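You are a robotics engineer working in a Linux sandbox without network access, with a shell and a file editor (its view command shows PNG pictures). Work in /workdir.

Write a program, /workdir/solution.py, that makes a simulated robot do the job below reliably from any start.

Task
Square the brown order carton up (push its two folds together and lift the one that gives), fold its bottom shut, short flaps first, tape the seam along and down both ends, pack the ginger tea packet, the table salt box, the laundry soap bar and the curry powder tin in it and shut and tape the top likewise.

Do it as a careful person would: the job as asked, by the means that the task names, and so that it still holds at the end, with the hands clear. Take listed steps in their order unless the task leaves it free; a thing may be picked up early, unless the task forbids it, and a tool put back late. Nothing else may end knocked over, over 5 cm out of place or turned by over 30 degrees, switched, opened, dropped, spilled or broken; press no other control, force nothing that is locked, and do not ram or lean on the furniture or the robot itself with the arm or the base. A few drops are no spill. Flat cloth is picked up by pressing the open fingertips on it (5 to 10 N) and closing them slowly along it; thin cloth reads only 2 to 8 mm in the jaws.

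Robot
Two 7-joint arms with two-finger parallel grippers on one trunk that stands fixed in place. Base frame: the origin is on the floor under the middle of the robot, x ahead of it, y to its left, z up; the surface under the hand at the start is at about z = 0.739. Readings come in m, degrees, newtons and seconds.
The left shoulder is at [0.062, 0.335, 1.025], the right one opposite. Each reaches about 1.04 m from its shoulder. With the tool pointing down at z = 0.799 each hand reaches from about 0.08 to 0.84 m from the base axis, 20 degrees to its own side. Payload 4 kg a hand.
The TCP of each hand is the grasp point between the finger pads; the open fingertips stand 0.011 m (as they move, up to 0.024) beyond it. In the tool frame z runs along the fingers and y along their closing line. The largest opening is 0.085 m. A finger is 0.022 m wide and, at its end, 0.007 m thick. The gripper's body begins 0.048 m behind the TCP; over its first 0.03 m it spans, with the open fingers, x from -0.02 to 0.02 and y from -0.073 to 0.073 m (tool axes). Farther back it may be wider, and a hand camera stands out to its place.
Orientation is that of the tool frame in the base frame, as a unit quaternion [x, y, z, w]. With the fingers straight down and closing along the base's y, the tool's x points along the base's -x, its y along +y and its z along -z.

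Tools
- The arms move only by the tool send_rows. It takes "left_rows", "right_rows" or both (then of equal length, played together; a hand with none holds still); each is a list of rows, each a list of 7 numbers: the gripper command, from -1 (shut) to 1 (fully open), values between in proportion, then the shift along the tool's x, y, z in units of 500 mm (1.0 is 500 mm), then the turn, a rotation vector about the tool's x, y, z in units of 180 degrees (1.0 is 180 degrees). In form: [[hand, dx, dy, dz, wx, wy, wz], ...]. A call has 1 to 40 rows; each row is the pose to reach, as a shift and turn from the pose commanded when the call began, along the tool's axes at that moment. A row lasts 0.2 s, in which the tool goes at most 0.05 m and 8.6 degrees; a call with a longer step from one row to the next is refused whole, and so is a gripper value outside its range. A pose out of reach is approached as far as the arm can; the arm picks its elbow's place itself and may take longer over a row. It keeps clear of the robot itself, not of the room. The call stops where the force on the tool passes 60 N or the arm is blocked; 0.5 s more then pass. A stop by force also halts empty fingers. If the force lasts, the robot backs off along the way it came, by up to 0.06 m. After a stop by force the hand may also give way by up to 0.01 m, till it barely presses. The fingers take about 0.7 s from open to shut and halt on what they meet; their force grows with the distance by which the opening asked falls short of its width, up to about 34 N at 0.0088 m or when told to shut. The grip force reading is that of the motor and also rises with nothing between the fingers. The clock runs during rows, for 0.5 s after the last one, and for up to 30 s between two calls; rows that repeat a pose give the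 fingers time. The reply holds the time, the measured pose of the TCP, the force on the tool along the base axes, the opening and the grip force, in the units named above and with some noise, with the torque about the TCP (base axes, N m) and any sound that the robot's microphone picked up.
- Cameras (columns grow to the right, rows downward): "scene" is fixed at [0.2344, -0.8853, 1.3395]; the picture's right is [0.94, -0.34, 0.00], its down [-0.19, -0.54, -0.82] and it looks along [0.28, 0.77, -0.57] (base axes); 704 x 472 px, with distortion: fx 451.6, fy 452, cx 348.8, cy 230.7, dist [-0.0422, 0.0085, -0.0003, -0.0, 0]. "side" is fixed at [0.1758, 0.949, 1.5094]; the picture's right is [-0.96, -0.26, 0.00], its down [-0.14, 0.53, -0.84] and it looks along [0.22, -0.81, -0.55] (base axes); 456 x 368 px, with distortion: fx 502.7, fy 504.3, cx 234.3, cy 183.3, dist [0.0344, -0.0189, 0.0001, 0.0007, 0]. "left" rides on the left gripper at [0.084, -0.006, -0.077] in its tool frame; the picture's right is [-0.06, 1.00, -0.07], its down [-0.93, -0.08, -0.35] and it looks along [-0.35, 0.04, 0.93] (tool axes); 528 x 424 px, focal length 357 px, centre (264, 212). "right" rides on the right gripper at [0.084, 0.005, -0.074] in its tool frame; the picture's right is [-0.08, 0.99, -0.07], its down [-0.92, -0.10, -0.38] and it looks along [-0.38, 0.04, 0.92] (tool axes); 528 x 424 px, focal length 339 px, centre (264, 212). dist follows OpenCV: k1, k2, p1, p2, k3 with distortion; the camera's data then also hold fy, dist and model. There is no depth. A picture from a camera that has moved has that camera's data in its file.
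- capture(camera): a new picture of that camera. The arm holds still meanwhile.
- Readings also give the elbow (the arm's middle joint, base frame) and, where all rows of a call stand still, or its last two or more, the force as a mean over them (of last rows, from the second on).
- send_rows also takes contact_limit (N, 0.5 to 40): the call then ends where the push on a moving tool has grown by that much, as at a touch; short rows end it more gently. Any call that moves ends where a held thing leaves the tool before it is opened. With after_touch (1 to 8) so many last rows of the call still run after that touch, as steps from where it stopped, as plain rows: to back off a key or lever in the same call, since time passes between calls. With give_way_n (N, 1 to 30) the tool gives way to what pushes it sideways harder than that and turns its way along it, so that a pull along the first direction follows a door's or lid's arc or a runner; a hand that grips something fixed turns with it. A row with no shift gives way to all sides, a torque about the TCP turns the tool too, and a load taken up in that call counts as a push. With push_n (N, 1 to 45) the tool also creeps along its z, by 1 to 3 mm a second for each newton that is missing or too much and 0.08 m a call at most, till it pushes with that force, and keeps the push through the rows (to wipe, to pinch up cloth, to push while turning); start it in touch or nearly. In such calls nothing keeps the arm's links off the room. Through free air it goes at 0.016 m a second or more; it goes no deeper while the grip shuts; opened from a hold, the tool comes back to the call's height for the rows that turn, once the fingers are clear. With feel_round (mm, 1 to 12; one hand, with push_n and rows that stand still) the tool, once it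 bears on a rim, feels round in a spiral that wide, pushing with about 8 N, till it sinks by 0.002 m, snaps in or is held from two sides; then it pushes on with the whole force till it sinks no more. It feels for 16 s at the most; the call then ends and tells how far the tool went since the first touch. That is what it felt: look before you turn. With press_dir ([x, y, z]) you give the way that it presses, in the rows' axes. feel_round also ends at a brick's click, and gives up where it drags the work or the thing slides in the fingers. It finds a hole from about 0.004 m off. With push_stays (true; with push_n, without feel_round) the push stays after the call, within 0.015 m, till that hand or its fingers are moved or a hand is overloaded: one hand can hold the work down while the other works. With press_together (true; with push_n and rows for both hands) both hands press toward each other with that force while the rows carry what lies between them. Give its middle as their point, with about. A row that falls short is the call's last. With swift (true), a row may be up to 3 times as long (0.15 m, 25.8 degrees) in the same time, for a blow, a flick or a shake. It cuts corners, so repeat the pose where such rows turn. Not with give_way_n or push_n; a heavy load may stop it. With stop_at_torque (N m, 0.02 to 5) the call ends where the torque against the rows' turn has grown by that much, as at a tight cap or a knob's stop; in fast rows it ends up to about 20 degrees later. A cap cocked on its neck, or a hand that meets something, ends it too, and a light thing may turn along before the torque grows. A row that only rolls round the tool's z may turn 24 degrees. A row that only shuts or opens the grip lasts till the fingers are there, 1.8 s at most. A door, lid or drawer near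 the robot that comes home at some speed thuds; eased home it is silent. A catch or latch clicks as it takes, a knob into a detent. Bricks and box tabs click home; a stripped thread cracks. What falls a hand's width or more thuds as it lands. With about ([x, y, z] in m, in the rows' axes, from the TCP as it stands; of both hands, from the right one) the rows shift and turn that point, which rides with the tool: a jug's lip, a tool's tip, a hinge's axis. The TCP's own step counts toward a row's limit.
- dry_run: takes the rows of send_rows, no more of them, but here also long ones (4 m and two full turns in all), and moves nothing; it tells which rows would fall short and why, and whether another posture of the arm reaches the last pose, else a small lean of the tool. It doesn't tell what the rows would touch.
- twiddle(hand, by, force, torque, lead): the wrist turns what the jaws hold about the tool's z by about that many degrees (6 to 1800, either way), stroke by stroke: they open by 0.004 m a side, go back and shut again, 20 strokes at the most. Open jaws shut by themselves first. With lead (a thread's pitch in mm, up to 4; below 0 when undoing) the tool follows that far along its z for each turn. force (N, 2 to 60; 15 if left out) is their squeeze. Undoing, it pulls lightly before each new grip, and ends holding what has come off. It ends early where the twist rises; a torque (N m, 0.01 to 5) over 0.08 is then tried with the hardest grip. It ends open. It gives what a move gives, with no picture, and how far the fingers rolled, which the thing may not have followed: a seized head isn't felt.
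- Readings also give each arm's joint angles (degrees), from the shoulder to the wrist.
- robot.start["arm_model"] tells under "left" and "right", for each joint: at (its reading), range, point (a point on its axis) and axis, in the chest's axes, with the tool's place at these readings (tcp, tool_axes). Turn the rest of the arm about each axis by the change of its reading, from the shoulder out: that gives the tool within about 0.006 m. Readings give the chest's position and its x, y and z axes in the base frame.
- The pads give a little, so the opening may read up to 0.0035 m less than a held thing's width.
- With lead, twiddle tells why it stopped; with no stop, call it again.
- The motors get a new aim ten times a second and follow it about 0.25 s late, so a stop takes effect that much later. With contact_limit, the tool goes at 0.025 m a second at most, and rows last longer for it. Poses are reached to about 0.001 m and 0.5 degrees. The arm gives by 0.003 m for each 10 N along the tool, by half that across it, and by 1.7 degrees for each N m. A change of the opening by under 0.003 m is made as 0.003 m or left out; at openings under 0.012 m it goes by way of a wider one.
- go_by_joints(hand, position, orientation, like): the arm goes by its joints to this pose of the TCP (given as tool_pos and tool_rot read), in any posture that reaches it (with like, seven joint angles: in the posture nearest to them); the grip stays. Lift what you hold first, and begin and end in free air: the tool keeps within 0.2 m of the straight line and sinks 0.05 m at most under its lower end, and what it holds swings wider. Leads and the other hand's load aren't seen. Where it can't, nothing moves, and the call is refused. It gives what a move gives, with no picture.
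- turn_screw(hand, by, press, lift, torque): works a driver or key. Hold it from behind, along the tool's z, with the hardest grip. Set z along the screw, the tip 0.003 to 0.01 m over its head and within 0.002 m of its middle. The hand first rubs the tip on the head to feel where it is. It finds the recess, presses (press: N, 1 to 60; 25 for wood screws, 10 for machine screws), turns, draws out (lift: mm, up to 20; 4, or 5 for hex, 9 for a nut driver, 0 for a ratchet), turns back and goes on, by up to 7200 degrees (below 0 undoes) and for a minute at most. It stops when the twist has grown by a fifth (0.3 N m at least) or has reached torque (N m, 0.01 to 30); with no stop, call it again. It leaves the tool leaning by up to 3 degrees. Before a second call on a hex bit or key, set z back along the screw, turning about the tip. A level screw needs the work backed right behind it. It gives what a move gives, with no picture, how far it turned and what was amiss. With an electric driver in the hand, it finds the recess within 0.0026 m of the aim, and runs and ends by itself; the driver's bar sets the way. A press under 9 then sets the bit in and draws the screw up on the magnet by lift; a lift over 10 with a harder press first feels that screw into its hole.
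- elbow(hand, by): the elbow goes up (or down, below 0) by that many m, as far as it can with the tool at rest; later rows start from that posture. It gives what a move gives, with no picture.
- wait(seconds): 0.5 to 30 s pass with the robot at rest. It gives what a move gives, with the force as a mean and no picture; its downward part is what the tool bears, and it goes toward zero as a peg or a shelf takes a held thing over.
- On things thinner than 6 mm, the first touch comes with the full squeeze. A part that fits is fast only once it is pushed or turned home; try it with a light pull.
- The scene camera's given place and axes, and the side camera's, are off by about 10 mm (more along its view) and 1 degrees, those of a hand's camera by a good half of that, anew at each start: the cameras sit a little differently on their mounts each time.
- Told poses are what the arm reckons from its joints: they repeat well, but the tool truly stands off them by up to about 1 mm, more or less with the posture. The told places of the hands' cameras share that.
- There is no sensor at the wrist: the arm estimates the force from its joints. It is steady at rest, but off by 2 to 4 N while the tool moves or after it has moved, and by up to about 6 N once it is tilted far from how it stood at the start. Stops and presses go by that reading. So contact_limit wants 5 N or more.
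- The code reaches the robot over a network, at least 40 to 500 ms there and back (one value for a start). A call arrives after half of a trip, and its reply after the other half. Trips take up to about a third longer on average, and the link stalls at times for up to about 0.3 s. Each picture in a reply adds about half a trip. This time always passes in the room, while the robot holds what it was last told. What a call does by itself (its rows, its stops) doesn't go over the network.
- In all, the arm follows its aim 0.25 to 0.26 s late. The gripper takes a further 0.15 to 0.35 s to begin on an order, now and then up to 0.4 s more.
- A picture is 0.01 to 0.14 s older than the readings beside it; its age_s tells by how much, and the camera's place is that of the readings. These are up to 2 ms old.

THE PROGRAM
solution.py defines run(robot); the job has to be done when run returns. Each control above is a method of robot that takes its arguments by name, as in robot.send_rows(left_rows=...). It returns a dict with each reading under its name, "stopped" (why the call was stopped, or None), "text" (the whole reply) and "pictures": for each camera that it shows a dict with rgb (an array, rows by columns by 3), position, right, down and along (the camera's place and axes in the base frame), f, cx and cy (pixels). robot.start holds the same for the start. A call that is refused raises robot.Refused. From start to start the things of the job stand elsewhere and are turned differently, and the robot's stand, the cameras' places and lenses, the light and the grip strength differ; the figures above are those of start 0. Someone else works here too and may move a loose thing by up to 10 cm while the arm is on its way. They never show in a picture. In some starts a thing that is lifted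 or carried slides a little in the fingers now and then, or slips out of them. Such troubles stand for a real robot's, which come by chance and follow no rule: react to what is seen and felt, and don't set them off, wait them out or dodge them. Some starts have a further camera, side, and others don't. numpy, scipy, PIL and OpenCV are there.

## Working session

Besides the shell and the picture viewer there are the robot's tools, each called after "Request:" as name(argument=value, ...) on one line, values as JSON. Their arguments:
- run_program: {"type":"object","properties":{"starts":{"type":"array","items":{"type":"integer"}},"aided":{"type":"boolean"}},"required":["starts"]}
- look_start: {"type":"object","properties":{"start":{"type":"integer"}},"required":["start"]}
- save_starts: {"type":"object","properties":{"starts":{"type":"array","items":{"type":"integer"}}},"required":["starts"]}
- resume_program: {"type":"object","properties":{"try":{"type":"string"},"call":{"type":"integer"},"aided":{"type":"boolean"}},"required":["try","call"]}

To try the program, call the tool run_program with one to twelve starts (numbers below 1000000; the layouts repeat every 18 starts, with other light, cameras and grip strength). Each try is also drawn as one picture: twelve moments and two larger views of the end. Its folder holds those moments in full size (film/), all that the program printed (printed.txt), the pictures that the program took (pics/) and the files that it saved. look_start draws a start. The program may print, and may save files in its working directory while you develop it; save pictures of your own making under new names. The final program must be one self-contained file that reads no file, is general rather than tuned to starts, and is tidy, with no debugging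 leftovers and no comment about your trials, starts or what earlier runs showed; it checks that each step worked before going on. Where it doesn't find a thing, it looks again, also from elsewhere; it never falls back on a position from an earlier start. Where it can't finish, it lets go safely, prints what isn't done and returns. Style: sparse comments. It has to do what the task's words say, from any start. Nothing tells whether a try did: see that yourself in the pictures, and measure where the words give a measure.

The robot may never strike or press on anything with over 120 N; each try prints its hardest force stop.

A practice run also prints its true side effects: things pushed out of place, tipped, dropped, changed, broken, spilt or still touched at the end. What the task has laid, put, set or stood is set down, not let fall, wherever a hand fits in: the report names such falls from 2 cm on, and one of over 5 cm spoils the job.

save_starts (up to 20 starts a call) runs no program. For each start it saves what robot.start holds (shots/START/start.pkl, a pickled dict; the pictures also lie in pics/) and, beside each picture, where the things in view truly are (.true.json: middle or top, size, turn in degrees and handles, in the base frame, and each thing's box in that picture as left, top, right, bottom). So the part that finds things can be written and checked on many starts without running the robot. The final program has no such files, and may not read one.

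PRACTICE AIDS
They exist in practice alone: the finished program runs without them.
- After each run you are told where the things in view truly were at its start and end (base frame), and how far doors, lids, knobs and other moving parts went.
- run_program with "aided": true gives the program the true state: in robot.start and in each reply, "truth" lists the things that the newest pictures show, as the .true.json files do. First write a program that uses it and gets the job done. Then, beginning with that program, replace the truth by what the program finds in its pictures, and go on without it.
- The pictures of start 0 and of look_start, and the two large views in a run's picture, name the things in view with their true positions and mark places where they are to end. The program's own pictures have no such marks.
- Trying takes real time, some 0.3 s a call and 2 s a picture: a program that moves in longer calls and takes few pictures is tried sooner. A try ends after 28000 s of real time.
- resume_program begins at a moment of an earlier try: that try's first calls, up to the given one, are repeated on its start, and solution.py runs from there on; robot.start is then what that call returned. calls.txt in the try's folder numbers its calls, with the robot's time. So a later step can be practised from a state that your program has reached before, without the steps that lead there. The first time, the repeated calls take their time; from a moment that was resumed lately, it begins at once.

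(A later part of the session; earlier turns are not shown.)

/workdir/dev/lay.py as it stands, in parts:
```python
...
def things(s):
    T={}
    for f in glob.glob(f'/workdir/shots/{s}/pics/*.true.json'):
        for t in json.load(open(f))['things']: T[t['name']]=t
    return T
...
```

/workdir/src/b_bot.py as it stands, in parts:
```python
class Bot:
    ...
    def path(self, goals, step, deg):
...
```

```bash
cd /workdir && cat src/a_geo.py src/b_bot.py
```

```text
"""Erects, tapes, packs and seals the order carton. Lengths are in metres, angles in degrees."""
import itertools
import math

import cv2
import numpy as np
from scipy.optimize import least_squares
from scipy.spatial.transform import Rotation

X, Y, Z = np.eye(3)
HANDS = ('left', 'right')
OPEN = 0.085

# Carton, measured from its middle to the middle of the board.
HALF_LENGTH, HALF_WIDTH = 0.107, 0.0765
SHORT_HINGE, LONG_HINGE = 0.047, 0.051
FLAP, SKIN = 0.076, 0.002
FLAT_HALF = 0.180

GOODS = {
    'ginger tea packet': (0.095, 0.050, 0.036),
    'table salt box': (0.085, 0.052, 0.040),
    'laundry soap bar': (0.100, 0.046, 0.034),
    'curry powder tin': (0.050, 0.050, 0.042),
}
TIN = 'curry powder tin'

# Tape gun in its own axes: x to the nose, y to the side of the roll, z off the steel plate.
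GUN_SIZE = (0.307, 0.125, 0.058)
HANDLE = np.array([-0.050, -0.018, 0.0])
ROLL, ROLL_RADIUS = np.array([0.036, 0.009, 0.0]), 0.053
ROLLER, ROLLER_RADIUS = np.array([0.1415, -0.050, 0.0]), 0.012


class Trouble(Exception):
    pass


def unit(v):
    v = np.asarray(v, float)
    return v / np.linalg.norm(v)


def cos_sin(deg):
    return math.cos(math.radians(deg)), math.sin(math.radians(deg))


def swung(a, b, deg):
    c, s = cos_sin(deg)
    return a * c + b * s


def turn(axis, deg):
    return cv2.Rodrigues(unit(axis) * math.radians(deg))[0]


def heading(v):
    return math.degrees(math.atan2(v[1], v[0]))


def wrap(deg, period=360):
    return (deg + period / 2) % period - period / 2


def frame(z, x):
    z = unit(z)
    x = unit(x - z * np.dot(x, z))
    return np.column_stack([x, np.cross(z, x), z])


def angle(a, b):
    return math.degrees(math.acos(np.clip((np.trace(a.T @ b) - 1) / 2, -1, 1)))


def blend(a, b, s):
    twist = Rotation.from_matrix(a[1].T @ b[1]).as_rotvec()
    return a[0] + s * (b[0] - a[0]), a[1] @ cv2.Rodrigues(s * twist)[0]


def shifted(pose, by):
    return pose[0] + by, pose[1]


def carried(pose, about, to, R):
    return to + R @ (pose[0] - about), R @ pose[1]


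def by_hand(steps):
    return {h: [step[h] for step in steps] for h in steps[0]}


def tip_length(gap):
    return float(np.interp(gap, [0, 0.03, 0.05, 0.07, OPEN], [0.024, 0.0232, 0.0212, 0.0168, 0.011]))


def touching(R, point, normal, gap=0.0, finger=0):
    """Tool pose at which the fingertips (or the one on that side of the tool) touch a plane."""
    thick = 0.0035 if finger else gap / 2 + 0.007
    stand_off = abs(R[:, 0] @ normal) * 0.011 + abs(R[:, 1] @ normal) * thick
    return point + normal * stand_off - R @ [0, finger * (gap / 2 + thick), tip_length(gap)], R


class Box:
    def __init__(self, centre, R, size):
        self.centre, self.R, self.half = np.array(centre, float), R, np.array(size) / 2

    def distance(self, points):
        q = np.abs((points - self.centre) @ self.R) - self.half
        return np.linalg.norm(np.maximum(q, 0), axis=-1) + np.minimum(q.max(-1), 0)


class Arm:
    """Shoulder, elbow and wrist model of one arm, to tell how well it reaches a chain of poses."""
    SWIVELS = np.arange(-40, 91, 10)
    LIMITS = np.array([175, 126, 175, 145, 175, 117, 175.0])

    def __init__(self, hand, start):
        model = start['arm_model'][hand]
        points = np.array(model['point']) + start['chest position']
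        self.side = 1 if hand == 'left' else -1
        self.shoulder = np.r_[points[0, :2], points[1, 2]]
        self.upper = np.linalg.norm(points[3] - points[1])
        self.fore = np.linalg.norm(points[5] - points[3])
        self.hand = np.linalg.norm(np.array(model['tcp']) - model['point'][5])

    def orientation(self, q):
        s = self.side
        return (turn(Z, -s * q[0]) @ turn(Y, q[1]) @ turn(Z, s * q[2]) @ turn(Y, q[3])
                @ turn(Z, s * q[4]) @ turn(Y, q[5]) @ turn(Z, s * q[6] + 180))

    def postures(self, poses):
        """Joint angles, elbow places and degrees of room for each pose and each swivel of the elbow."""
        def euler(M):
            return np.degrees([np.arctan2(M[..., 1, 2], M[..., 0, 2]), np.arccos(np.clip(M[..., 2, 2], -1, 1)),
                               np.arctan2(M[..., 2, 1], -M[..., 2, 0])])

        def units(v):
            return v / np.linalg.norm(v, axis=-1, keepdims=True)

        a, b, s = self.upper, self.fore, self.side
        R = np.array([pose[1] for pose in poses])[:, None]
        wrist = np.array([pose[0] for pose in poses])[:, None] - self.hand * R[..., 2] - self.shoulder
        reach = np.linalg.norm(wrist, axis=-1, keepdims=True)
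        n, span = wrist / reach, np.clip(reach, a - b + 0.002, a + b - 0.002)
        along = (a * a - b * b + span ** 2) / (2 * span)
        up = units(Z - n * n[..., 2:])
        swivel = np.radians(self.SWIVELS)[None, :, None]
        elbow = n * along + np.sqrt(a * a - along ** 2) * (np.cos(swivel) * up + np.sin(swivel) * s * np.cross(up, n))
        upper, fore = elbow / a, (n * span - elbow) / b
        axis = units(np.cross(upper, fore))
        q1, q2, q3 = euler(np.stack([np.cross(axis, upper), axis, upper], -1))
        q5, q6, q7 = euler(np.stack([np.cross(axis, fore), axis, fore], -2) @ (R * [-1, -1, 1]))
        q4 = np.degrees(np.arccos(np.clip((upper * fore).sum(-1), -1, 1)))
        q = np.stack([-s * q1, q2, s * q3, q4, s * q5, q6, s * q7], -1)
        room = np.minimum((self.LIMITS - np.abs(q)).min(-1), (a + b - reach[..., 0]) * 500)
        return q, elbow + self.shoulder, np.minimum(room, q6 - 8)

    def plan(self, poses, now=None):
        """Cost, joint angles and elbow places of the chain of postures that keeps most room."""
        q, elbow, room = self.postures(poses)
        own = (np.maximum(0, 22 - room) ** 2 + 500 * np.maximum(0, 5 - room) + 0.03 * (self.SWIVELS - 20) ** 2
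               + 1e5 * np.maximum(0, self.shoulder[2] + 0.02 - elbow[..., 2]) ** 2)
        cost = own[0] + (0 if now is None else 1e5 * (np.abs(q[0] - now).max(1) > 130))
        links = []
        for k in range(1, len(poses)):
            jump = np.abs(q[k][:, None] - q[k - 1][None]).max(2)
            total = cost[None] + 0.01 * jump ** 2 + 1e5 * (jump > 130)
            links.append(total.argmin(1))
            cost = own[k] + total.min(1)
        chain = [int(cost.argmin())]
        for link in reversed(links):
            chain.insert(0, int(link[chain[0]]))
        pick = np.arange(len(poses)), chain
        return own[pick].max() + 1e5 * (cost.min() - own[pick].sum() >= 1e5), q[pick], elbow[pick]


class Bot:
    """Moves the hands to poses in the base frame and keeps them clear of the known things."""
    # Spheres (x, y, z, radius) that cover gripper, camera and wrist in the tool's axes.
    BODY = [(0, 0.048, -0.05, 0.022), (0, -0.048, -0.05, 0.022), (0, 0.048, -0.08, 0.024), (0, -0.048, -0.08, 0.024),
            (0, 0, -0.115, 0.04), (0, 0, -0.17, 0.045), (0, 0, -0.24, 0.05), (0, 0, -0.31, 0.06),
            (0.082, 0, -0.096, 0.027), (0.06, 0, -0.164, 0.038), (-0.038, 0, -0.1, 0.022)]

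    def __init__(self, robot):
        self.robot = robot
        self.last = robot.start
        self.arm = {h: Arm(h, robot.start) for h in HANDS}
        self.aim = {h: self.pose(h) for h in HANDS}
        self.jaw = {h: self.gap(h) for h in HANDS}
        self.load = {h: [] for h in HANDS}
        self.things = {}
        self.table = None
        self.heard = ''

    def pose(self, h):
        return np.array(self.last[h + '_tool_pos']), Rotation.from_quat(self.last[h + '_tool_rot']).as_matrix()

    def gap(self, h):
        return self.last[h + '_finger_gap']

    def force(self, h):
        return np.array(self.last.get(h + '_mean force') or self.last[h + '_wrist_force'])

    def joints(self, h):
        return np.array(self.last[h + '_joint angles'])

    def spheres(self, h, poses, elbows, gap):
        own = np.array(self.BODY + [(0, s * (gap / 2 + 0.004), z, 0.011) for s in (1, -1)
                                    for z in (-0.02, tip_length(gap) - 0.011)] + self.load[h])
        hand = np.array([p + own[:, :3] @ R.T for p, R in poses])
        wrist, shoulder = hand[:, 7], self.arm[h].shoulder
        links = [wrist + s * (elbows - wrist) for s in (0.25, 0.5, 0.75, 1)]
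        links += [elbows + s * (shoulder - elbows) for s in (0.25, 0.5, 0.75, 1)]
        links += [links[-1] - Z * 0.1, links[-1] - Z * 0.2]
        return np.concatenate([hand, np.stack(links, 1)], 1), np.r_[own[:, 3], [0.055] * len(links)]

    def rate(self, tracks, jaw=None, skip=(), margin=0.02, onward=False):
        """How awkward these poses are for the joints, and how near they come to things and to each other."""
        cost, bodies = 0.0, []
        for h, poses in tracks.items():
            strain, _, elbows = self.arm[h].plan(poses, self.joints(h) if onward else None)
            points, radii = self.spheres(h, poses, elbows, (jaw or {}).get(h, self.jaw[h]))
            bodies.append((points, radii))
            gaps = [(box.distance(points) - radii).min() for name, box in self.things.items() if name not in skip]
            if self.table is not None:
                gaps.append((points[..., 2] - radii).min() - self.table + margin)
            cost += strain + sum(2000 * (max(0, margin - gap) / margin) ** 2 for gap in gaps)
        if len(bodies) == 2:
            (a, ra), (b, rb) = bodies
            gap = (np.linalg.norm(a[:, :, None] - b[:, None], axis=3) - ra[:, None] - rb).min()
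            cost += 1000 * (max(0, margin - gap) / margin) ** 2
        return cost

    def row(self, h, p, R, jaw):
        p0, R0 = self.aim[h]
        turned = Rotation.from_matrix(R0.T @ R).as_rotvec() / math.pi
        return [float(v) for v in (np.clip(2 * jaw / OPEN - 1, -1, 1), *(R0.T @ (p - p0) / 0.5), *turned)]

    def play(self, tracks, **options):
        """Sends rows of (place, orientation, opening). Returns why they ended early, or None."""
        for i in range(0, len(next(iter(tracks.values()))), 40):
            part = {h: track[i:i + 40] for h, track in tracks.items()}
            rows = {h + '_rows': [self.row(h, *r) for r in track] for h, track in part.items()}
            self.last = self.robot.send_rows(**rows, **options)
            self.heard += self.last.get('heard') or ''
            why = self.last['stopped']
            for h, track in part.items():
                self.aim[h], self.jaw[h] = track[-1][:2], track[-1][2]
                p, R = self.pose(h)
                if not why and (np.linalg.norm(p - self.aim[h][0]) > 0.025 or angle(R, self.aim[h][1]) > 10):
                    why = f'the {h} hand fell short'
            if why:
                self.aim.update({h: self.pose(h) for h in part})
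                return why
        return None

    def path(self, goals, step, deg):
        now, tracks = dict(self.aim), {h: [] for h in goals}
        for k in range(max(map(len, goals.values()))):
            to = {h: poses[min(k, len(poses) - 1)] for h, poses in goals.items()}
            n = math.ceil(max(max(np.linalg.norm(to[h][0] - now[h][0]) / step, angle(now[h][1], to[h][1]) / deg, 1)
                              for h in goals))
            for h in goals:
                tracks[h] += [blend(now[h], to[h], (i + 1) / n) for i in range(n)]
            now = to
        return tracks

    def attempt(self, goals, step=0.04, deg=8.0, hold=0, jaw=None, **options):
        goals = {h: g if isinstance(g, list) else [g] for h, g in goals.items()}
        jaw = {**self.jaw, **(jaw or {})}
        return self.play({h: [(*pose, jaw[h]) for pose in track + track[-1:] * hold]
                          for h, track in self.path(goals, step, deg).items()}, **options)

    def move(self, goals, **how):
        why = self.attempt(goals, **how)
        if why:
            raise Trouble(why)

    def shift(self, by, **how):
        self.move({h: shifted(self.aim[h], d) for h, d in by.items()}, **how)

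    def grip(self, **jaws):
        self.play({h: [(*self.aim[h], gap)] * 2 for h, gap in jaws.items()})

    def route(self, h, poses, height, inward):
        """Waypoints to the first of these poses, turning the tool the way round that its joints allow."""
        arm, home = self.arm[h], np.array([0.42, self.arm[h].side * 0.3, 0])
        ends = []
        for p, R in (self.aim[h], poses[0]):
            via = p + inward * (home - p)
            ends.append((np.r_[via[:2], max(p[2], height)], R))
        q0 = arm.plan([self.aim[h], ends[0]], self.joints(h))[1][-1]
        q1 = arm.plan([ends[1]] + poses)[1][0]
        n = math.ceil(np.abs(q1 - q0).max() / 30 + 1e-6)
        middle = [(ends[0][0] + s * (ends[1][0] - ends[0][0]), arm.orientation(q0 + s * (q1 - q0)))
                  for s in np.arange(1, n) / n]
        return [ends[0]] + middle + [ends[1], poses[0]]

    def travel(self, goals, jaw=None, skip=()):
        """Takes each hand through free air to the first of its poses, in a posture that suits the others."""
        todo = {h: g if isinstance(g, list) else [g] for h, g in goals.items()}
        while todo:
            best = {}
            for h, poses in todo.items():
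                other = HANDS[h == 'left']
                low = min(self.aim[h][0][2], poses[0][0][2])
                ways = []
                for rise, inward in itertools.product((0, 0.06, 0.12, 0.2, 0.28, 0.36), (0, 0.35, 0.8)):
                    way = self.route(h, poses, low + rise, inward)
                    track = self.path({h: way}, 0.03, 15)[h]
                    cost = self.rate({h: track, other: [self.aim[other]]}, jaw, skip, 0.03, onward=True)
                    ways.append((cost + 8 * len(track), way))
                best[h] = min(ways, key=lambda w: w[0])
            h = min(best, key=lambda k: best[k][0])
            poses = todo.pop(h)
            if self.attempt({h: best[h][1]}, step=0.048, deg=8.4, jaw=jaw) or self.joints(h)[5] < 0:
                self.untwist(h, poses)
            self.aim[h] = self.pose(h)

    def untwist(self, h, poses):
        p, R = poses[0]
        try:
            self.last = self.robot.go_by_joints(hand=h, position=(p + Z * 0.05).tolist(),
                                                orientation=Rotation.from_matrix(R).as_quat().tolist(),
                                                like=self.arm[h].plan(poses)[1][0].tolist())
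        except self.robot.Refused as refusal:
            raise Trouble(f'the {h} hand cannot get there: {refusal}') from None
        self.aim[h] = self.pose(h)
        self.move({h: poses[0]})
```

```bash
cd /workdir && cat dev/dbg.py dev/lay.py dev/rect.py dev/mk.py dev/mont.py; cat dev/gun0.py
```

```text
np.set_printoptions(precision=4, suppress=True, linewidth=200)


def truth(rep):
    t = rep.get('truth')
    if t is None:
        return {}
    if isinstance(t, dict):
        t = t.get('things', t)
    if isinstance(t, dict):
        out = {}
        for v in t.values():
            for a in (v['things'] if isinstance(v, dict) else v):
                out[a['name']] = a
        return out
    return {a['name']: a for a in t}


def cam_pose(eye, at, up, h='right'):
    # tool pose whose camera sits at eye and looks at `at`
    Rc = frame(np.array([-0.37, 0.04, 0.93]), X)
    R = frame(np.asarray(at, float) - np.asarray(eye, float), up) @ Rc.T
    return np.asarray(eye, float) - R @ np.array([0.084, 0, -0.075]), R


def say(b, tag):
    r = b.last
    print(tag, 't', r['t'], 'stop', r['stopped'], *[f"| {h[0]} {np.array(r[h+'_tool_pos'])} F {r[h+'_wrist_force']} gap {r[h+'_finger_gap']} g {r[h+'_grip_force']}" for h in ('left', 'right')])


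def show(b, tag='', cams=('scene',), keys=('carton',)):
    T = {}
    for c in cams:
        if c in b.robot.start.get('pictures', {}) or True:
            try:
                b.look(c)
            except b.robot.Refused:
                continue
            T.update(truth(b.seen))
    s = tag + ' '
    for n, t in T.items():
        if any(k in n for k in keys) and 'leaflet' not in n and 'inside' not in n:
            short = ''.join(w[0] for w in n.split()[3:]) if n.startswith('brown') else n
            s += f"{short}:{t['now']} " * (abs(t['now']) > 3 and short not in ('bw', 'rw')) if 'now' in t else f"[{short} {t.get('centre')} y{t.get('yaw')} t{t.get('tilt')}] "
    print(s)
    return T


def box_truth(T):
    k = 'brown order carton '
    FR, BR, BL = (np.array(T[k + n + ' wall']['pivot']) for n in ('right', 'back', 'left'))
    return (FR + BL) / 2, unit(BL - BR), unit(BR - FR), -unit(T[k + 'back wall']['axis'])


def tip_on(R, point, normal, gap):
    reach = float(np.interp(gap, [0, 0.03, 0.05, 0.07, 0.085], [0.024, 0.0232, 0.0212, 0.0168, 0.011]))
    off = abs(R[:, 0] @ normal) * 0.011 + abs(R[:, 1] @ normal) * (gap / 2 + 0.007)
    return point + normal * off - R[:, 2] * reach, R


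def cs(d):
    return math.cos(math.radians(d)), math.sin(math.radians(d))


def seq(L):
    return {k: [g[k] for g in L] for k in L[0]}


def note(b):
    print('   >', b.last['text'].split('chest axes')[-1].split('\n', 1)[-1][:400].replace('\n', ' | '))
import json,glob,numpy as np,cv2
def things(s):
    T={}
    for f in glob.glob(f'/workdir/shots/{s}/pics/*.true.json'):
        for t in json.load(open(f))['things']: T[t['name']]=t
    return T
if __name__=='__main__':
    ims=[]
    for s in range(18):
        T=things(s)
        im=np.full((270,390,3),255,np.uint8)
        px=lambda p:(int(165-p[1]*300),int(285-p[0]*300))
        def box(c,sx,sy,yaw,col,off=0):
            a=np.radians(yaw); ex=np.array([np.cos(a),np.sin(a)]); ey=np.array([-ex[1],ex[0]]); c=np.array(c[:2])+ex*off
            cv2.polylines(im,[np.array([px(c+ex*i*sx/2+ey*j*sy/2) for i,j in[(1,1),(1,-1),(-1,-1),(-1,1)]])],True,col,1)
        for x in np.arange(0.1,1,0.1):
            for y in np.arange(-0.7,0.6,0.1): cv2.circle(im,px((x,y)),2 if abs(y)<0.01 and abs(x-0.5)<0.01 else 0,(0,0,0),-1)
        for n,t in T.items():
            if n=='brown order carton': box(t['centre'],0.36,0.252,t['yaw'],(0,80,160),0.075)
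            elif 'size' in t and 'centre' in t: box(t['centre'],*t['size'][:2],t['yaw'],(200,0,0) if 'leaflet' in n else (0,0,255) if 'tape' in n else (0,140,0))
        cv2.putText(im,str(s),(5,20),0,0.6,(0,0,0)); cv2.rectangle(im,(0,0),(389,269),(0,0,0))
        ims.append(im)
    cv2.imwrite('/workdir/v/a.png',np.vstack([np.hstack(ims[i:i+4]+[ims[0]*0]*(4-len(ims[i:i+4]))) for i in range(0,18,4)]))
    print([ (n,t) for n,t in things(17).items() if 'tape' in n or 'leaflet' in n])
import json, numpy as np, cv2
def load(p):
    c = json.load(open(p + '.json'))
    c = {k: (np.array(v) if isinstance(v, list) else v) for k, v in c.items()}
    c['rgb'] = cv2.imread(p + '.png')[:, :, ::-1].copy()
    return c
def proj(c, P):
    d = np.asarray(P, float) - c['position']
    z = d @ c['along']; x = d @ c['right'] / z; y = d @ c['down'] / z
    if c.get('dist') is not None:
        k1, k2, p1, p2, k3 = c['dist']; r = x * x + y * y; s = 1 + k1 * r + k2 * r * r + k3 * r ** 3
        x, y = x * s + 2 * p1 * x * y + p2 * (r + 2 * x * x), y * s + p1 * (r + 2 * y * y) + 2 * p2 * x * y
    return np.stack([c['cx'] + c['f'] * x, c['cy'] + c.get('fy', c['f']) * y], -1)
def ray(c, u, v):
    d = c['along'] + c['right'] * (u - c['cx']) / c['f'] + c['down'] * (v - c['cy']) / c.get('fy', c['f'])
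    return d / np.linalg.norm(d)
def rect(c, o, ex, ey, xr, yr, res, grid=0.01):
    xs = np.arange(xr[0], xr[1], res); ys = np.arange(yr[1], yr[0], -res)
    P = np.asarray(o) + xs[None, :, None] * np.asarray(ex) + ys[:, None, None] * np.asarray(ey)
    uv = proj(c, P).astype(np.float32)
    im = cv2.remap(c['rgb'], uv[..., 0], uv[..., 1], cv2.INTER_CUBIC)
    if grid:
        for i in range(int(np.ceil(xr[0] / grid)), int(xr[1] / grid) + 1):
            for j in range(int(np.ceil(yr[0] / grid)), int(yr[1] / grid) + 1):
                u, v = int((i * grid - xr[0]) / res), int((yr[1] - j * grid) / res)
                cv2.circle(im, (u, v), 2 if i % 5 == 0 and j % 5 == 0 else 1, (255, 255, 0) if i % 5 == 0 and j % 5 == 0 else (255, 255, 255), -1)
                if i % 5 == 0 and j % 5 == 0: cv2.putText(im, f'{i*grid*1000:.0f},{j*grid*1000:.0f}', (u + 3, v - 3), 0, 0.35, (0, 255, 0))
    return im
def save(p, im): cv2.imwrite(p, np.ascontiguousarray(im[:, :, ::-1]))
# mk.py [-s START] [-r RUN:STAGE] file...   builds ../solution.py for practice
import sys, pickle, base64, glob
a = sys.argv[1:]
head = ''
while a[0].startswith('-'):
    if a[0] == '-r':
        run, stage = a[1].split(':')
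        f = glob.glob(f'/workdir/runs/{int(run):03d}_*/state_{stage}.pkl')[0]
        d = open(f, 'rb').read()
        head += f"RESUME = {base64.b64encode(d)!r}\n"
        print('resume', f.split('/')[-2], 'call', pickle.loads(d)['call'])
    a = a[2:]
st = pickle.load(open('/workdir/shots/0/start.pkl', 'rb'))
head += f"ARM_MODEL = {st['arm_model']!r}\n"
if 'RESUME' not in head: head += "RESUME = None\n"
open('/workdir/solution.py', 'w').write(head + ''.join(open('/workdir/dev/' + f).read() for f in a))
import sys
from PIL import Image, ImageDraw
# mont.py out cols width files...
out, cols, W = sys.argv[1], int(sys.argv[2]), int(sys.argv[3])
fs = sys.argv[4:]
ims = []
for f in fs:
    crop = None
    if '@' in f:
        f, c = f.split('@'); crop = tuple(map(int, c.split(',')))
    im = Image.open(f).convert('RGB')
    if crop: im = im.crop(crop)
    im = im.resize((W, int(im.height * W / im.width)), Image.LANCZOS)
    ImageDraw.Draw(im).text((3, 3), '/'.join(f.split('/')[-3:]).replace('/pics', '').replace('.png', ''), fill=(255, 255, 0))
    ims.append(im)
H = max(i.height for i in ims)
m = Image.new('RGB', (W * cols, H * ((len(ims) + cols - 1) // cols)))
for i, im in enumerate(ims): m.paste(im, ((i % cols) * W, (i // cols) * H))
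m.save(out)


ROLLER = np.array([0.1415, -0.050, 0.0])
ALPHA = math.radians(45)
R_GT = frame([math.cos(ALPHA), 0, -math.sin(ALPHA)], Z)
P_GT = np.array([-0.047, -0.018, 0.0]) - 0.005 * R_GT[:, 2]


def hand_on(o, G):
    return o + G @ P_GT, G @ R_GT


def gun_at(P, t, tilt):
    a = math.radians(tilt)
    gx = -(Z * math.cos(a) + t * math.sin(a))
    gy = -(t * math.cos(a) - Z * math.sin(a))
    G = np.column_stack([gx, gy, np.cross(gx, gy)])
    return hand_on(P - G @ ROLLER, G)
```

```bash
cd /workdir && cat dev/base.py; cat dev/e9.py; cat shots/17/*.true.json | head -120; ls shots/17 shots/17/*
```

```text
import math
import numpy as np
import cv2
from scipy.spatial.transform import Rotation as Rot

X, Y, Z = np.eye(3)


def unit(v):
    v = np.asarray(v, float)
    return v / np.linalg.norm(v)


def turn(axis, deg):
    return Rot.from_rotvec(unit(axis) * math.radians(deg)).as_matrix()


def frame(z, x):
    z = unit(z)
    x = unit(np.asarray(x, float) - z * np.dot(x, z))
    return np.column_stack([x, np.cross(z, x), z])


def down(yaw=0.0):
    return turn(Z, yaw) @ frame(-Z, -X)


def angle(a, b):
    return math.degrees(np.linalg.norm(Rot.from_matrix(a.T @ b).as_rotvec()))


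def blend(a, b, s):
    return a[0] + s * (b[0] - a[0]), a[1] @ Rot.from_rotvec(s * Rot.from_matrix(a[1].T @ b[1]).as_rotvec()).as_matrix()


class Bot:
    def __init__(self, robot):
        self.robot = robot
        self.last = robot.start
        self.arm = {h: Arm(h, robot.start) for h in ('left', 'right')}
        self.aim = {h: self.pose(h) for h in ('left', 'right')}
        self.jaw = {h: self.gap(h) for h in ('left', 'right')}

    def pose(self, h):
        return np.array(self.last[h + '_tool_pos'], float), Rot.from_quat(self.last[h + '_tool_rot']).as_matrix()

    def gap(self, h):
        return self.last[h + '_finger_gap']

    def force(self, h):
        return np.array(self.last[h + '_wrist_force'], float)

    def joints(self, h):
        return np.array(self.last[h + '_joint angles'], float)

    def row(self, h, p, R, jaw):
        p0, R0 = self.aim[h]
        return [float(np.clip(jaw / 0.0425 - 1, -1, 1))] + list(map(float, R0.T @ (p - p0) / 0.5)) + \
            list(map(float, Rot.from_matrix(R0.T @ R).as_rotvec() / math.pi))

    def play(self, tracks, **opts):
        n = max(len(t) for t in tracks.values())
        for i in range(0, n, 40):
            part = {h: [t[min(k, len(t) - 1)] for k in range(i, min(i + 40, n))] for h, t in tracks.items()}
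            self.last = self.robot.send_rows(**{h + '_rows': [self.row(h, *r) for r in t] for h, t in part.items()}, **opts)
            for h, t in part.items():
                self.aim[h] = t[-1][:2]
                self.jaw[h] = t[-1][2]
                if self.last['stopped'] or np.linalg.norm(self.pose(h)[0] - t[-1][0]) > 0.02:
                    self.aim[h] = self.pose(h)
            if self.last['stopped']:
                break
        return self.last['stopped']

    def move(self, step=0.04, deg=8.0, hold=0, jaw=None, opts=None, **goals):
        goals = {h: g if isinstance(g, list) else [g] for h, g in goals.items()}
        now = {h: self.aim[h] for h in goals}
        tracks = {h: [] for h in goals}
        for k in range(max(len(g) for g in goals.values())):
            to = {h: g[min(k, len(g) - 1)] for h, g in goals.items()}
            to = {h: (np.asarray(g[0], float), g[1]) for h, g in to.items()}
            n = max(max(np.linalg.norm(to[h][0] - now[h][0]) / step, angle(now[h][1], to[h][1]) / deg) for h in goals)
            n = max(1, math.ceil(n))
            for h in goals:
                j = (jaw or {}).get(h, self.jaw[h])
                tracks[h] += [blend(now[h], to[h], (i + 1) / n) + (j,) for i in range(n)]
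            now = to
        for t in tracks.values():
            t += [t[-1]] * hold
        return self.play(tracks, **(opts or {}))

    def swing(self, h, p, R, then=()):
        # waypoints on a straight line that turn the tool the way round that its joints allow
        q0 = self.joints(h)
        q1 = self.arm[h].plan([(p, R)] + list(then), (1 if q0[5] > 0 else -1,))[1][0]
        p0, R0 = self.aim[h]
        n = max(1, math.ceil(np.abs(q1 - q0).max() / 25))
        drift = self.arm[h].forward(q0)[1].T @ R0
        out = []
        for s in np.arange(1, n) / n:
            Rs = self.arm[h].forward(q0 + s * (q1 - q0))[1]
            out.append(blend((p0, Rs @ drift), (np.asarray(p, float), Rs), s))
        return out + [(p, R)]

    def grip(self, **jaws):
        return self.play({h: [self.aim[h] + (j,)] * 2 for h, j in jaws.items()})

    def look(self, cam):
        self.seen = self.robot.capture(camera=cam)
        return self.seen['pictures'][cam]

    def by_joints(self, h, p, R, like=None):
        extra = {} if like is None else {'like': list(map(float, like))}
        self.last = self.robot.go_by_joints(hand=h, position=list(map(float, p)), orientation=list(map(float, Rot.from_matrix(R).as_quat())), **extra)
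        self.aim[h] = self.pose(h)


def run(robot):
    b = Bot(robot)
    b.jaw = dict(left=0.085, right=0)
    a = turn(Z, -6.5) @ Y
    top = np.array([0.5395, -0.076, 0.923])
    G = lambda s, z, tilt=10: gun_at(top + a * s + Z * z, a, tilt)
    b.aim['right'] = G(-0.03, 0.05)
    p, R = b.pose('left')
    b.move(left=(p + Z * 0.02, R), right=G(-0.04, 0.016))
    # push the carton along by its end wall
    q = p + a * 0.05 - Z * 0.11
    b.move(left=[(p + a * 0.05 + Z * 0.02, R), (q, R)], step=0.02)
    b.move(left=(q - a * 0.018, R), step=0.01)
    top = top - a * 0.15
    b.move(left=(q - a * 0.168, R), right=G(-0.04, 0.016), step=0.01)
    b.move(left=b.swing('left', np.array([0.3, 0.7, 1.0]), down(-90)))
    T = show(b, cams=('scene', 'side'))
    c, a, w, _ = box_truth(T)
    print(c + Z * 0.053 - top)
    top = c + Z * 0.053
    def go(tag, L, **k):
        b.move(right=L, step=0.008, deg=3, hold=2, **k)
        r = b.last
        print(tag, r['stopped'], 'err', (b.pose('right')[0] - L[-1][0]) * 1000, 'F', r.get('right_mean force'), r.get('heard'), b.joints('right')[[3, 5]])
        show(b, keys=('xx',))
        print('    ', truth(b.seen)['brown order carton']['centre'], truth(b.seen)['brown order carton']['tilt'])
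    go('down', [G(-0.04, 0.009)])
    go('along', [G(0.09, 0.009, 60)])
    go('corner', [G(0.109 + 0.012 * cs(t)[1], 0.010 * cs(t)[0], 60) for t in (0, 30, 60, 90)])
    go('end', [G(0.121, -0.05, 60)])
    for t, s in ((45, 0.121), (35, 0.124), (25, 0.128), (10, 0.134)):
        go(f'tilt {t}', [G(s, -0.05, t)])
    go('down', [G(0.134, -0.06, 10)])
    go('off', [G(0.17, -0.06, 10)])
    go('up', [G(0.17, 0.05, 10)])
shots/17/start.pkl

shots/17:
pics
start.pkl

shots/17/pics:
000_left.json
000_left.png
000_left.true.json
000_right.json
000_right.png
000_right.true.json
000_scene.json
000_scene.png
000_scene.true.json
000_side.json
000_side.png
000_side.true.jsoncat: 'shots/17/*.true.json': No such file or directory
```

View /workdir/start0/pics/000_scene.png

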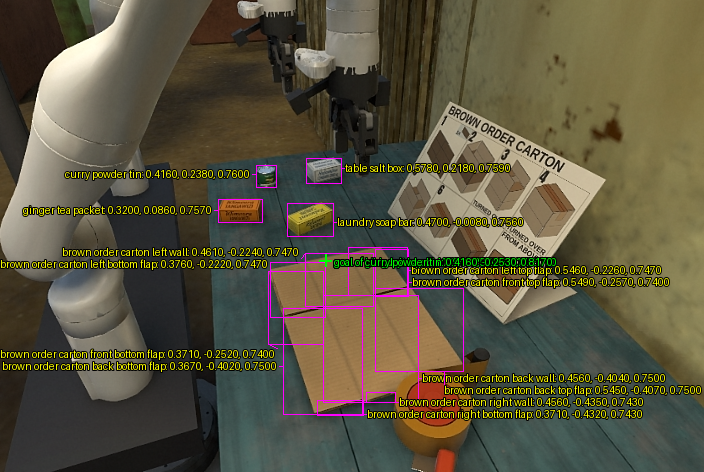

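```bash
cd /workdir && python3 -c "
import sys; sys.path.insert(0,'dev')
from lay import things
for n,t in things(17).items(): print(t)
"; ls v | head -50; for i in 4 5 6 7 8; do echo ---- e$i; cat dev/e$i.py; done
```

```text
{'name': 'brown order carton', 'centre': [0.515, 0.007, 0.746], 'size': [0.21, 0.101, 0.004], 'yaw': -71.0, 'tilt': 0, 'foot_top_z': [0.744, 0.747], 'box': [0, 67, 22, 104]}
{'name': 'ginger tea packet', 'centre': [0.343, 0.229, 0.762], 'size': [0.095, 0.05, 0.036], 'yaw': 49.0, 'tilt': 0, 'foot_top_z': [0.744, 0.78]}
{'name': 'brown order carton inside', 'top': [0.473, -0.008, 0.822], 'size': [0.198, 0.138], 'yaw': -71.0}
{'name': 'table salt box', 'centre': [0.285, 0.405, 0.764], 'size': [0.085, 0.052, 0.04], 'yaw': -116.0, 'tilt': 0, 'foot_top_z': [0.744, 0.784]}
{'name': 'laundry soap bar', 'centre': [0.591, 0.37, 0.761], 'size': [0.1, 0.046, 0.034], 'yaw': 117.0, 'tilt': 0, 'foot_top_z': [0.744, 0.778], 'box': [203, 135, 307, 215]}
{'name': 'curry powder tin', 'centre': [0.476, 0.312, 0.765], 'size': [0.05, 0.05, 0.042], 'yaw': -131.0, 'tilt': 0, 'foot_top_z': [0.744, 0.786], 'box': [162, 27, 228, 93]}
{'name': 'brown order carton back bottom flap', 'centre': [0.48, -0.164, 0.755], 'handles': [[0.463, -0.206, 0.755]], 'moves': 'turns', 'axis': [0.33, -0.94, 0.0], 'pivot': [0.516, -0.152, 0.755], 'now': 0.0, 'shut_open': [90.0, 0.0]}
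{'name': 'brown order carton front bottom flap', 'centre': [0.431, -0.023, 0.746], 'handles': [[0.392, 0.0, 0.746]], 'moves': 'turns', 'axis': [-0.33, 0.94, 0.0], 'pivot': [0.467, -0.01, 0.746], 'now': 0.0, 'shut_open': [90.0, 0.0]}
{'name': 'brown order carton left bottom flap', 'centre': [0.425, 0.007, 0.752], 'handles': [[0.405, -0.025, 0.753]], 'moves': 'turns', 'axis': [0.33, -0.94, 0.03], 'pivot': [0.461, 0.02, 0.752], 'now': 0.0, 'shut_open': [90.0, 0.0]}
{'name': 'brown order carton back wall', 'centre': [0.564, -0.135, 0.755], 'moves': 'turns', 'axis': [-0.94, -0.33, 0.0], 'pivot': [0.599, -0.234, 0.753], 'now': 178.0, 'shut_open': [90.0, 0.0]}
{'name': 'brown order carton right bottom flap', 'centre': [0.494, -0.191, 0.748], 'handles': [[0.458, -0.178, 0.748]], 'moves': 'turns', 'axis': [-0.33, 0.94, -0.03], 'pivot': [0.53, -0.179, 0.748], 'now': -0.0, 'shut_open': [90.0, 0.0]}
{'name': 'brown order carton left wall', 'centre': [0.505, 0.035, 0.752], 'moves': 'turns', 'axis': [-0.94, -0.33, 0.0], 'pivot': [0.53, -0.036, 0.753], 'now': 2.0, 'shut_open': [90.0, 0.0], 'box': [0, 72, 17, 104]}
{'name': 'brown order carton right wall', 'centre': [0.574, -0.164, 0.748], 'moves': 'turns', 'axis': [-0.94, -0.33, 0.0], 'pivot': [0.549, -0.093, 0.747], 'now': 2.0, 'shut_open': [90.0, 0.0]}
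{'name': 'brown order carton back top flap', 'centre': [0.648, -0.106, 0.755], 'handles': [[0.676, -0.096, 0.755]], 'moves': 'turns', 'axis': [-0.33, 0.94, 0.0], 'pivot': [0.612, -0.118, 0.755], 'now': 0.0, 'shut_open': [90.0, 0.0]}
{'name': 'brown order carton left top flap', 'centre': [0.585, 0.063, 0.752], 'handles': [[0.614, 0.073, 0.752]], 'moves': 'turns', 'axis': [-0.33, 0.94, -0.03], 'pivot': [0.549, 0.05, 0.752], 'now': 0.0, 'shut_open': [90.0, 0.0], 'box': [0, 100, 55, 184]}
{'name': 'brown order carton front top flap', 'centre': [0.599, 0.036, 0.746], 'handles': [[0.627, 0.046, 0.746]], 'moves': 'turns', 'axis': [0.33, -0.94, 0.0], 'pivot': [0.563, 0.023, 0.746], 'now': 0.0, 'shut_open': [90.0, 0.0], 'box': [0, 104, 59, 186]}
a.png
m_left_0.png
m_left_9.png
m_right_0.png
m_right_9.png
m_scene_0.png
m_scene_9.png
m_side_0.png
m_side_9.png
---- e4


def run(robot):
    b = Bot(robot)
    u = -turn(Z, -71) @ X
    o = np.array([0.515, 0.007, 0.744])
    def tipR(s, h):
        R = frame(-Z, -u)
        return o + u * s + Z * h - R[:, 2] * 0.0212 + R[:, 0] * 0.011, R
    b.aim['right'] = (tipR(-0.1006, 0.135)[0], tipR(0, 0)[1])
    b.jaw = dict(left=0.05, right=0.05)
    arc = lambda a, e, d0, d1: [tipR(-0.1006 - 0.152 * math.cos(t), 0.15 * math.sin(t) + d) for t, d in zip(np.radians(np.linspace(a, e, 8)), np.linspace(d0, d1, 8))]
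    p, R = b.pose('left')
    b.move(left=[(p + u * 0.03, R), (p + Z * 0.1 + u * 0.08, R), (np.array([0.3, 0.35, 1.0]), R)], hold=2)
    say(b, 'off L')
    show(b)
    for a, e, d0, d1 in [(90, 110, -0.012, -0.008), (110, 130, -0.008, -0.005), (130, 150, -0.005, -0.003), (150, 135, -0.003, 0), (135, 120, 0, 0.0), (120, 105, 0, 0.0), (105, 90, 0, 0.002), (90, 75, 0.002, 0.004)]:
        b.move(right=arc(a, e, d0, d1), hold=3)
        print(e, b.last['stopped'], b.pose('right')[0], b.last['right_mean force'] if 'right_mean force' in b.last else None)
        show(b)
    p, R = b.pose('right')
    b.move(right=[(p + Z * 0.01 - u * 0.01, R), (p + Z * 0.1 - u * 0.1, R)], hold=2)
    show(b)
    robot.wait(seconds=20)
    show(b)
---- e5


def run(robot):
    b = Bot(robot)
    z0 = 0.744
    o, G = np.array([0.643, -0.382, 0.773]), turn(Z, -13)
    p, R = hand_on(o, G)
    u = -turn(Z, -71) @ X
    v = np.cross(u, Z)
    t = -v
    P0 = np.array([0.564, -0.135, 0.757]) + v * 0.07 + u * 0.03
    b.move(right=b.swing('right', p + Z * 0.15, R), left=b.swing('left', *cam_pose(P0 + u * 0.25 + Z * 0.12 - v * 0.03, P0 + Z * 0.04 - v * 0.04, Z)), jaw=dict(right=0.05))
    print(b.joints('left'), b.joints('right'))
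    b.look('right')
    b.move(right=[(p + Z * 0.04, R), (p, R)], step=0.02, hold=1)
    b.look('right')
    b.grip(right=0)
    say(b, 'grip')
    b.look('right')
    b.move(right=(p + Z * 0.15, R), step=0.02, hold=3)
    say(b, 'lift'); print(b.last['right_moment'])
    b.look('right')
    show(b, keys=('gun',))
    b.move(right=b.swing('right', *gun_at(P0 + Z * 0.1, t, 10)), hold=2)
    say(b, 'over'); print(b.joints('right'))
    b.move(right=gun_at(P0 + Z * 0.03, t, 10), hold=3)
    say(b, 'low'); print(b.last['right_moment'])
    b.look('right'); b.look('left')
    print(truth(b.seen))
    b.move(right=gun_at(P0 - Z * 0.01, t, 10), opts=dict(contact_limit=8))
    say(b, 'touch'); print(gun_at(P0 + Z * 0.012, t, 10)[0])
    b.look('left')
    h = b.pose('right')[0][2] - gun_at(P0, t, 10)[0][2] - 0.003
    for s in (0.02, 0.05, 0.1):
        b.move(right=gun_at(P0 + Z * h + t * s, t, 10), step=0.008)
        say(b, f'pull {s}')
        print(b.last['text'].split('chest axes')[-1][60:])
        b.look('left')
    show(b)
---- e6


def run(robot):
    b = Bot(robot)
    b.jaw['right'] = 0
    u = -turn(Z, -71) @ X
    v = np.cross(u, Z)
    t = u
    P0 = np.array([0.564, -0.135, 0.757]) + v * 0.11 - u * 0.05
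    p, R = b.pose('left')
    b.move(left=(p + Z * 0.12, R))
    b.move(left=b.swing('left', np.array([0.35, 0.4, 1.0]), down(180)))
    b.move(right=gun_at(P0 + Z * 0.08 - v * 0.1, -v, 10))
    b.move(right=gun_at(P0 + Z * 0.08 - v * 0.1, unit(u - v), 10))
    for tilt, dz in [(-39, 0.006), (-20, 0.006), (40, 0.015), (65, 0.004)]:
        b.move(right=gun_at(P0 + Z * 0.04, t, tilt), hold=1)
        say(b, f'tilt {tilt}'); print(b.joints('right'))
        b.move(right=gun_at(P0 - Z * 0.01, t, tilt), opts=dict(contact_limit=6))
        h = b.pose('right')[0][2] - gun_at(P0, t, tilt)[0][2] - dz
        b.move(right=gun_at(P0 + Z * h, t, tilt), hold=8)
        say(b, f'press {h}')
        b.move(right=gun_at(P0 + Z * h - t * 0.03, t, tilt), step=0.008)
        say(b, f'push')
        b.move(right=gun_at(P0 + Z * h + t * 0.08, t, tilt), step=0.008)
        say(b, f'pull')
        b.move(right=gun_at(P0 + Z * 0.04 + t * 0.11, t, tilt), step=0.008)
        say(b, f'up')
        b.look('scene')
---- e7


def run(robot):
    b = Bot(robot)
    z0 = 0.744
    note(b)
    c, a, w, hh = box_truth(show(b))
    print(c, a, w, hh, b.joints('left'), b.joints('right'))
    def short(ang, r):
        out = {}
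        for hand, n in (('left', a), ('right', -a)):
            R = frame(-Z * cs(18)[0] - n * cs(18)[1], n)
            co, si = cs(ang)
            d, nrm = Z * co - n * si, n * co + Z * si
            out[hand] = tip_on(R, c + n * 0.105 + Z * 0.047 + d * r + nrm * 0.002, nrm, 0)
        return out
    g = short(-30, 0.06)
    for k in g:
        q = b.arm[k].plan([(g[k][0] + Z * 0.1, g[k][1])], (1,))[1][0]
        print(k, q)
        b.by_joints(k, g[k][0] + Z * 0.1, g[k][1], q)
        note(b)
    b.move(**g, jaw=dict(left=0, right=0), hold=3)
    for a0, a1 in ((-30, 30), (30, 60), (60, 90), (90, 120), (120, 150)):
        b.move(**seq([short(t, np.interp(t, [0, 150], [0.055, 0.04])) for t in np.linspace(a0, a1, 7)]), hold=2)
        say(b, f'short {a1}')
        show(b)
    b.move(**{k: (b.aim[k][0] + Z * 0.13, b.aim[k][1]) for k in ('left', 'right')}, step=0.02)
    show(b, cams=('scene', 'left'))
---- e8


def run(robot):
    b = Bot(robot)
    b.jaw = dict(left=0, right=0)
    z0 = 0.744
    c, a, w, hh = box_truth(show(b))
    def short(ang, r):
        out = {}
        for hand, n in (('left', a), ('right', -a)):
            lean = np.interp(ang, [140, 170], [18, 3])
            R = frame(-Z * cs(lean)[0] - n * cs(lean)[1], n)
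            co, si = cs(ang)
            d, nrm = Z * co - n * si, n * co + Z * si
            out[hand] = tip_on(R, c + n * 0.105 + Z * 0.047 + d * r + nrm * 0.002, nrm, 0)
        return out
    for a0, a1 in ((150, 160), (160, 168), (168, 175)):
        b.move(**seq([short(t, 0.04) for t in np.linspace(a0, a1, 4)]), hold=2)
        say(b, f'short {a1}')
        show(b)
    b.move(**seq([short(t, 0.04) for t in np.linspace(175, 60, 8)]))
    b.move(**{k: (b.aim[k][0] + Z * 0.08, b.aim[k][1]) for k in ('left', 'right')}, step=0.02)
    c, a, w, hh = box_truth(show(b))
    def long(ang, r):
        out = {}
        for hand, n, s, lean in (('left', -w, a, -0.7*w+0.3*a), ('right', w, -a, 0.1*w-0.3*a)):
            R = frame(-Z - lean, lean)
            co, si = cs(ang)
            d, nrm = Z * co - n * si, n * co + Z * si
            out[hand] = tip_on(R, c + n * 0.0765 + Z * 0.051 + d * r + nrm * 0.002, nrm, 0)
        return out
    g = long(-20, 0.06)
    b.move(**{k: (b.aim[k][0] + Z * 0.05 + Y * 0.06 * b.arm[k].side, b.aim[k][1]) for k in g})
    b.move(**{k: b.swing(k, g[k][0] + Z * 0.06 + Y * 0.1 * b.arm[k].side, g[k][1]) for k in g})
    b.move(**{k: [(g[k][0] + Z * 0.04, g[k][1]), g[k]] for k in g}, hold=1)
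    print(b.joints('left'), b.joints('right'))
    for a0, a1 in ((-20, 45), (45, 85), (85, 95), (95, 105), (105, 115)):
        b.move(**seq([long(t, 0.058) for t in np.linspace(a0, a1, 7)]), hold=2)
        say(b, f'long {a1}')
        show(b)
    b.move(**seq([long(t, 0.058) for t in np.linspace(115, 10, 12)]), hold=2)
    b.move(**{k: (b.aim[k][0] + Z * 0.04, b.aim[k][1]) for k in ('left', 'right')}, step=0.02)
    show(b, cams=('scene', 'left'))
    o, G = np.array([0.643, -0.382, 0.773]), turn(Z, -13)
    p, R = hand_on(o, G)
    b.move(right=b.swing('right', p + Z * 0.25, R), jaw=dict(right=0.05))
    b.move(right=[(p + Z * 0.04, R), (p, R)], step=0.02, hold=1)
    b.grip(right=0)
    b.move(right=(p + Z * 0.25, R), step=0.02, hold=3)
    say(b, 'lift')
```

```bash
cd /workdir && python3 dev/lay.py >/dev/null; ls runs/021_start17 runs/021_start17/film runs/021_start17/pics | head -70
```

```text
runs/021_start17:
calls.txt
film
film.png
pics
printed.txt
solution.py

runs/021_start17/film:
00_201s.png
01_201s.png
02_215s.png
03_215s.png
04_219s.png
05_219s.png
06_231s.png
07_231s.png
08_238s.png
09_238s.png
10_242s.png
11_242s.png

runs/021_start17/pics:
134_scene.json
134_scene.png
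140_left.json
140_left.png
141_right.json
141_right.png
142_side.json
142_side.png
145_left.json
145_left.png
146_scene.json
146_scene.png
149_left.json
149_left.png
150_right.json
150_right.png
151_side.json
151_side.png
```

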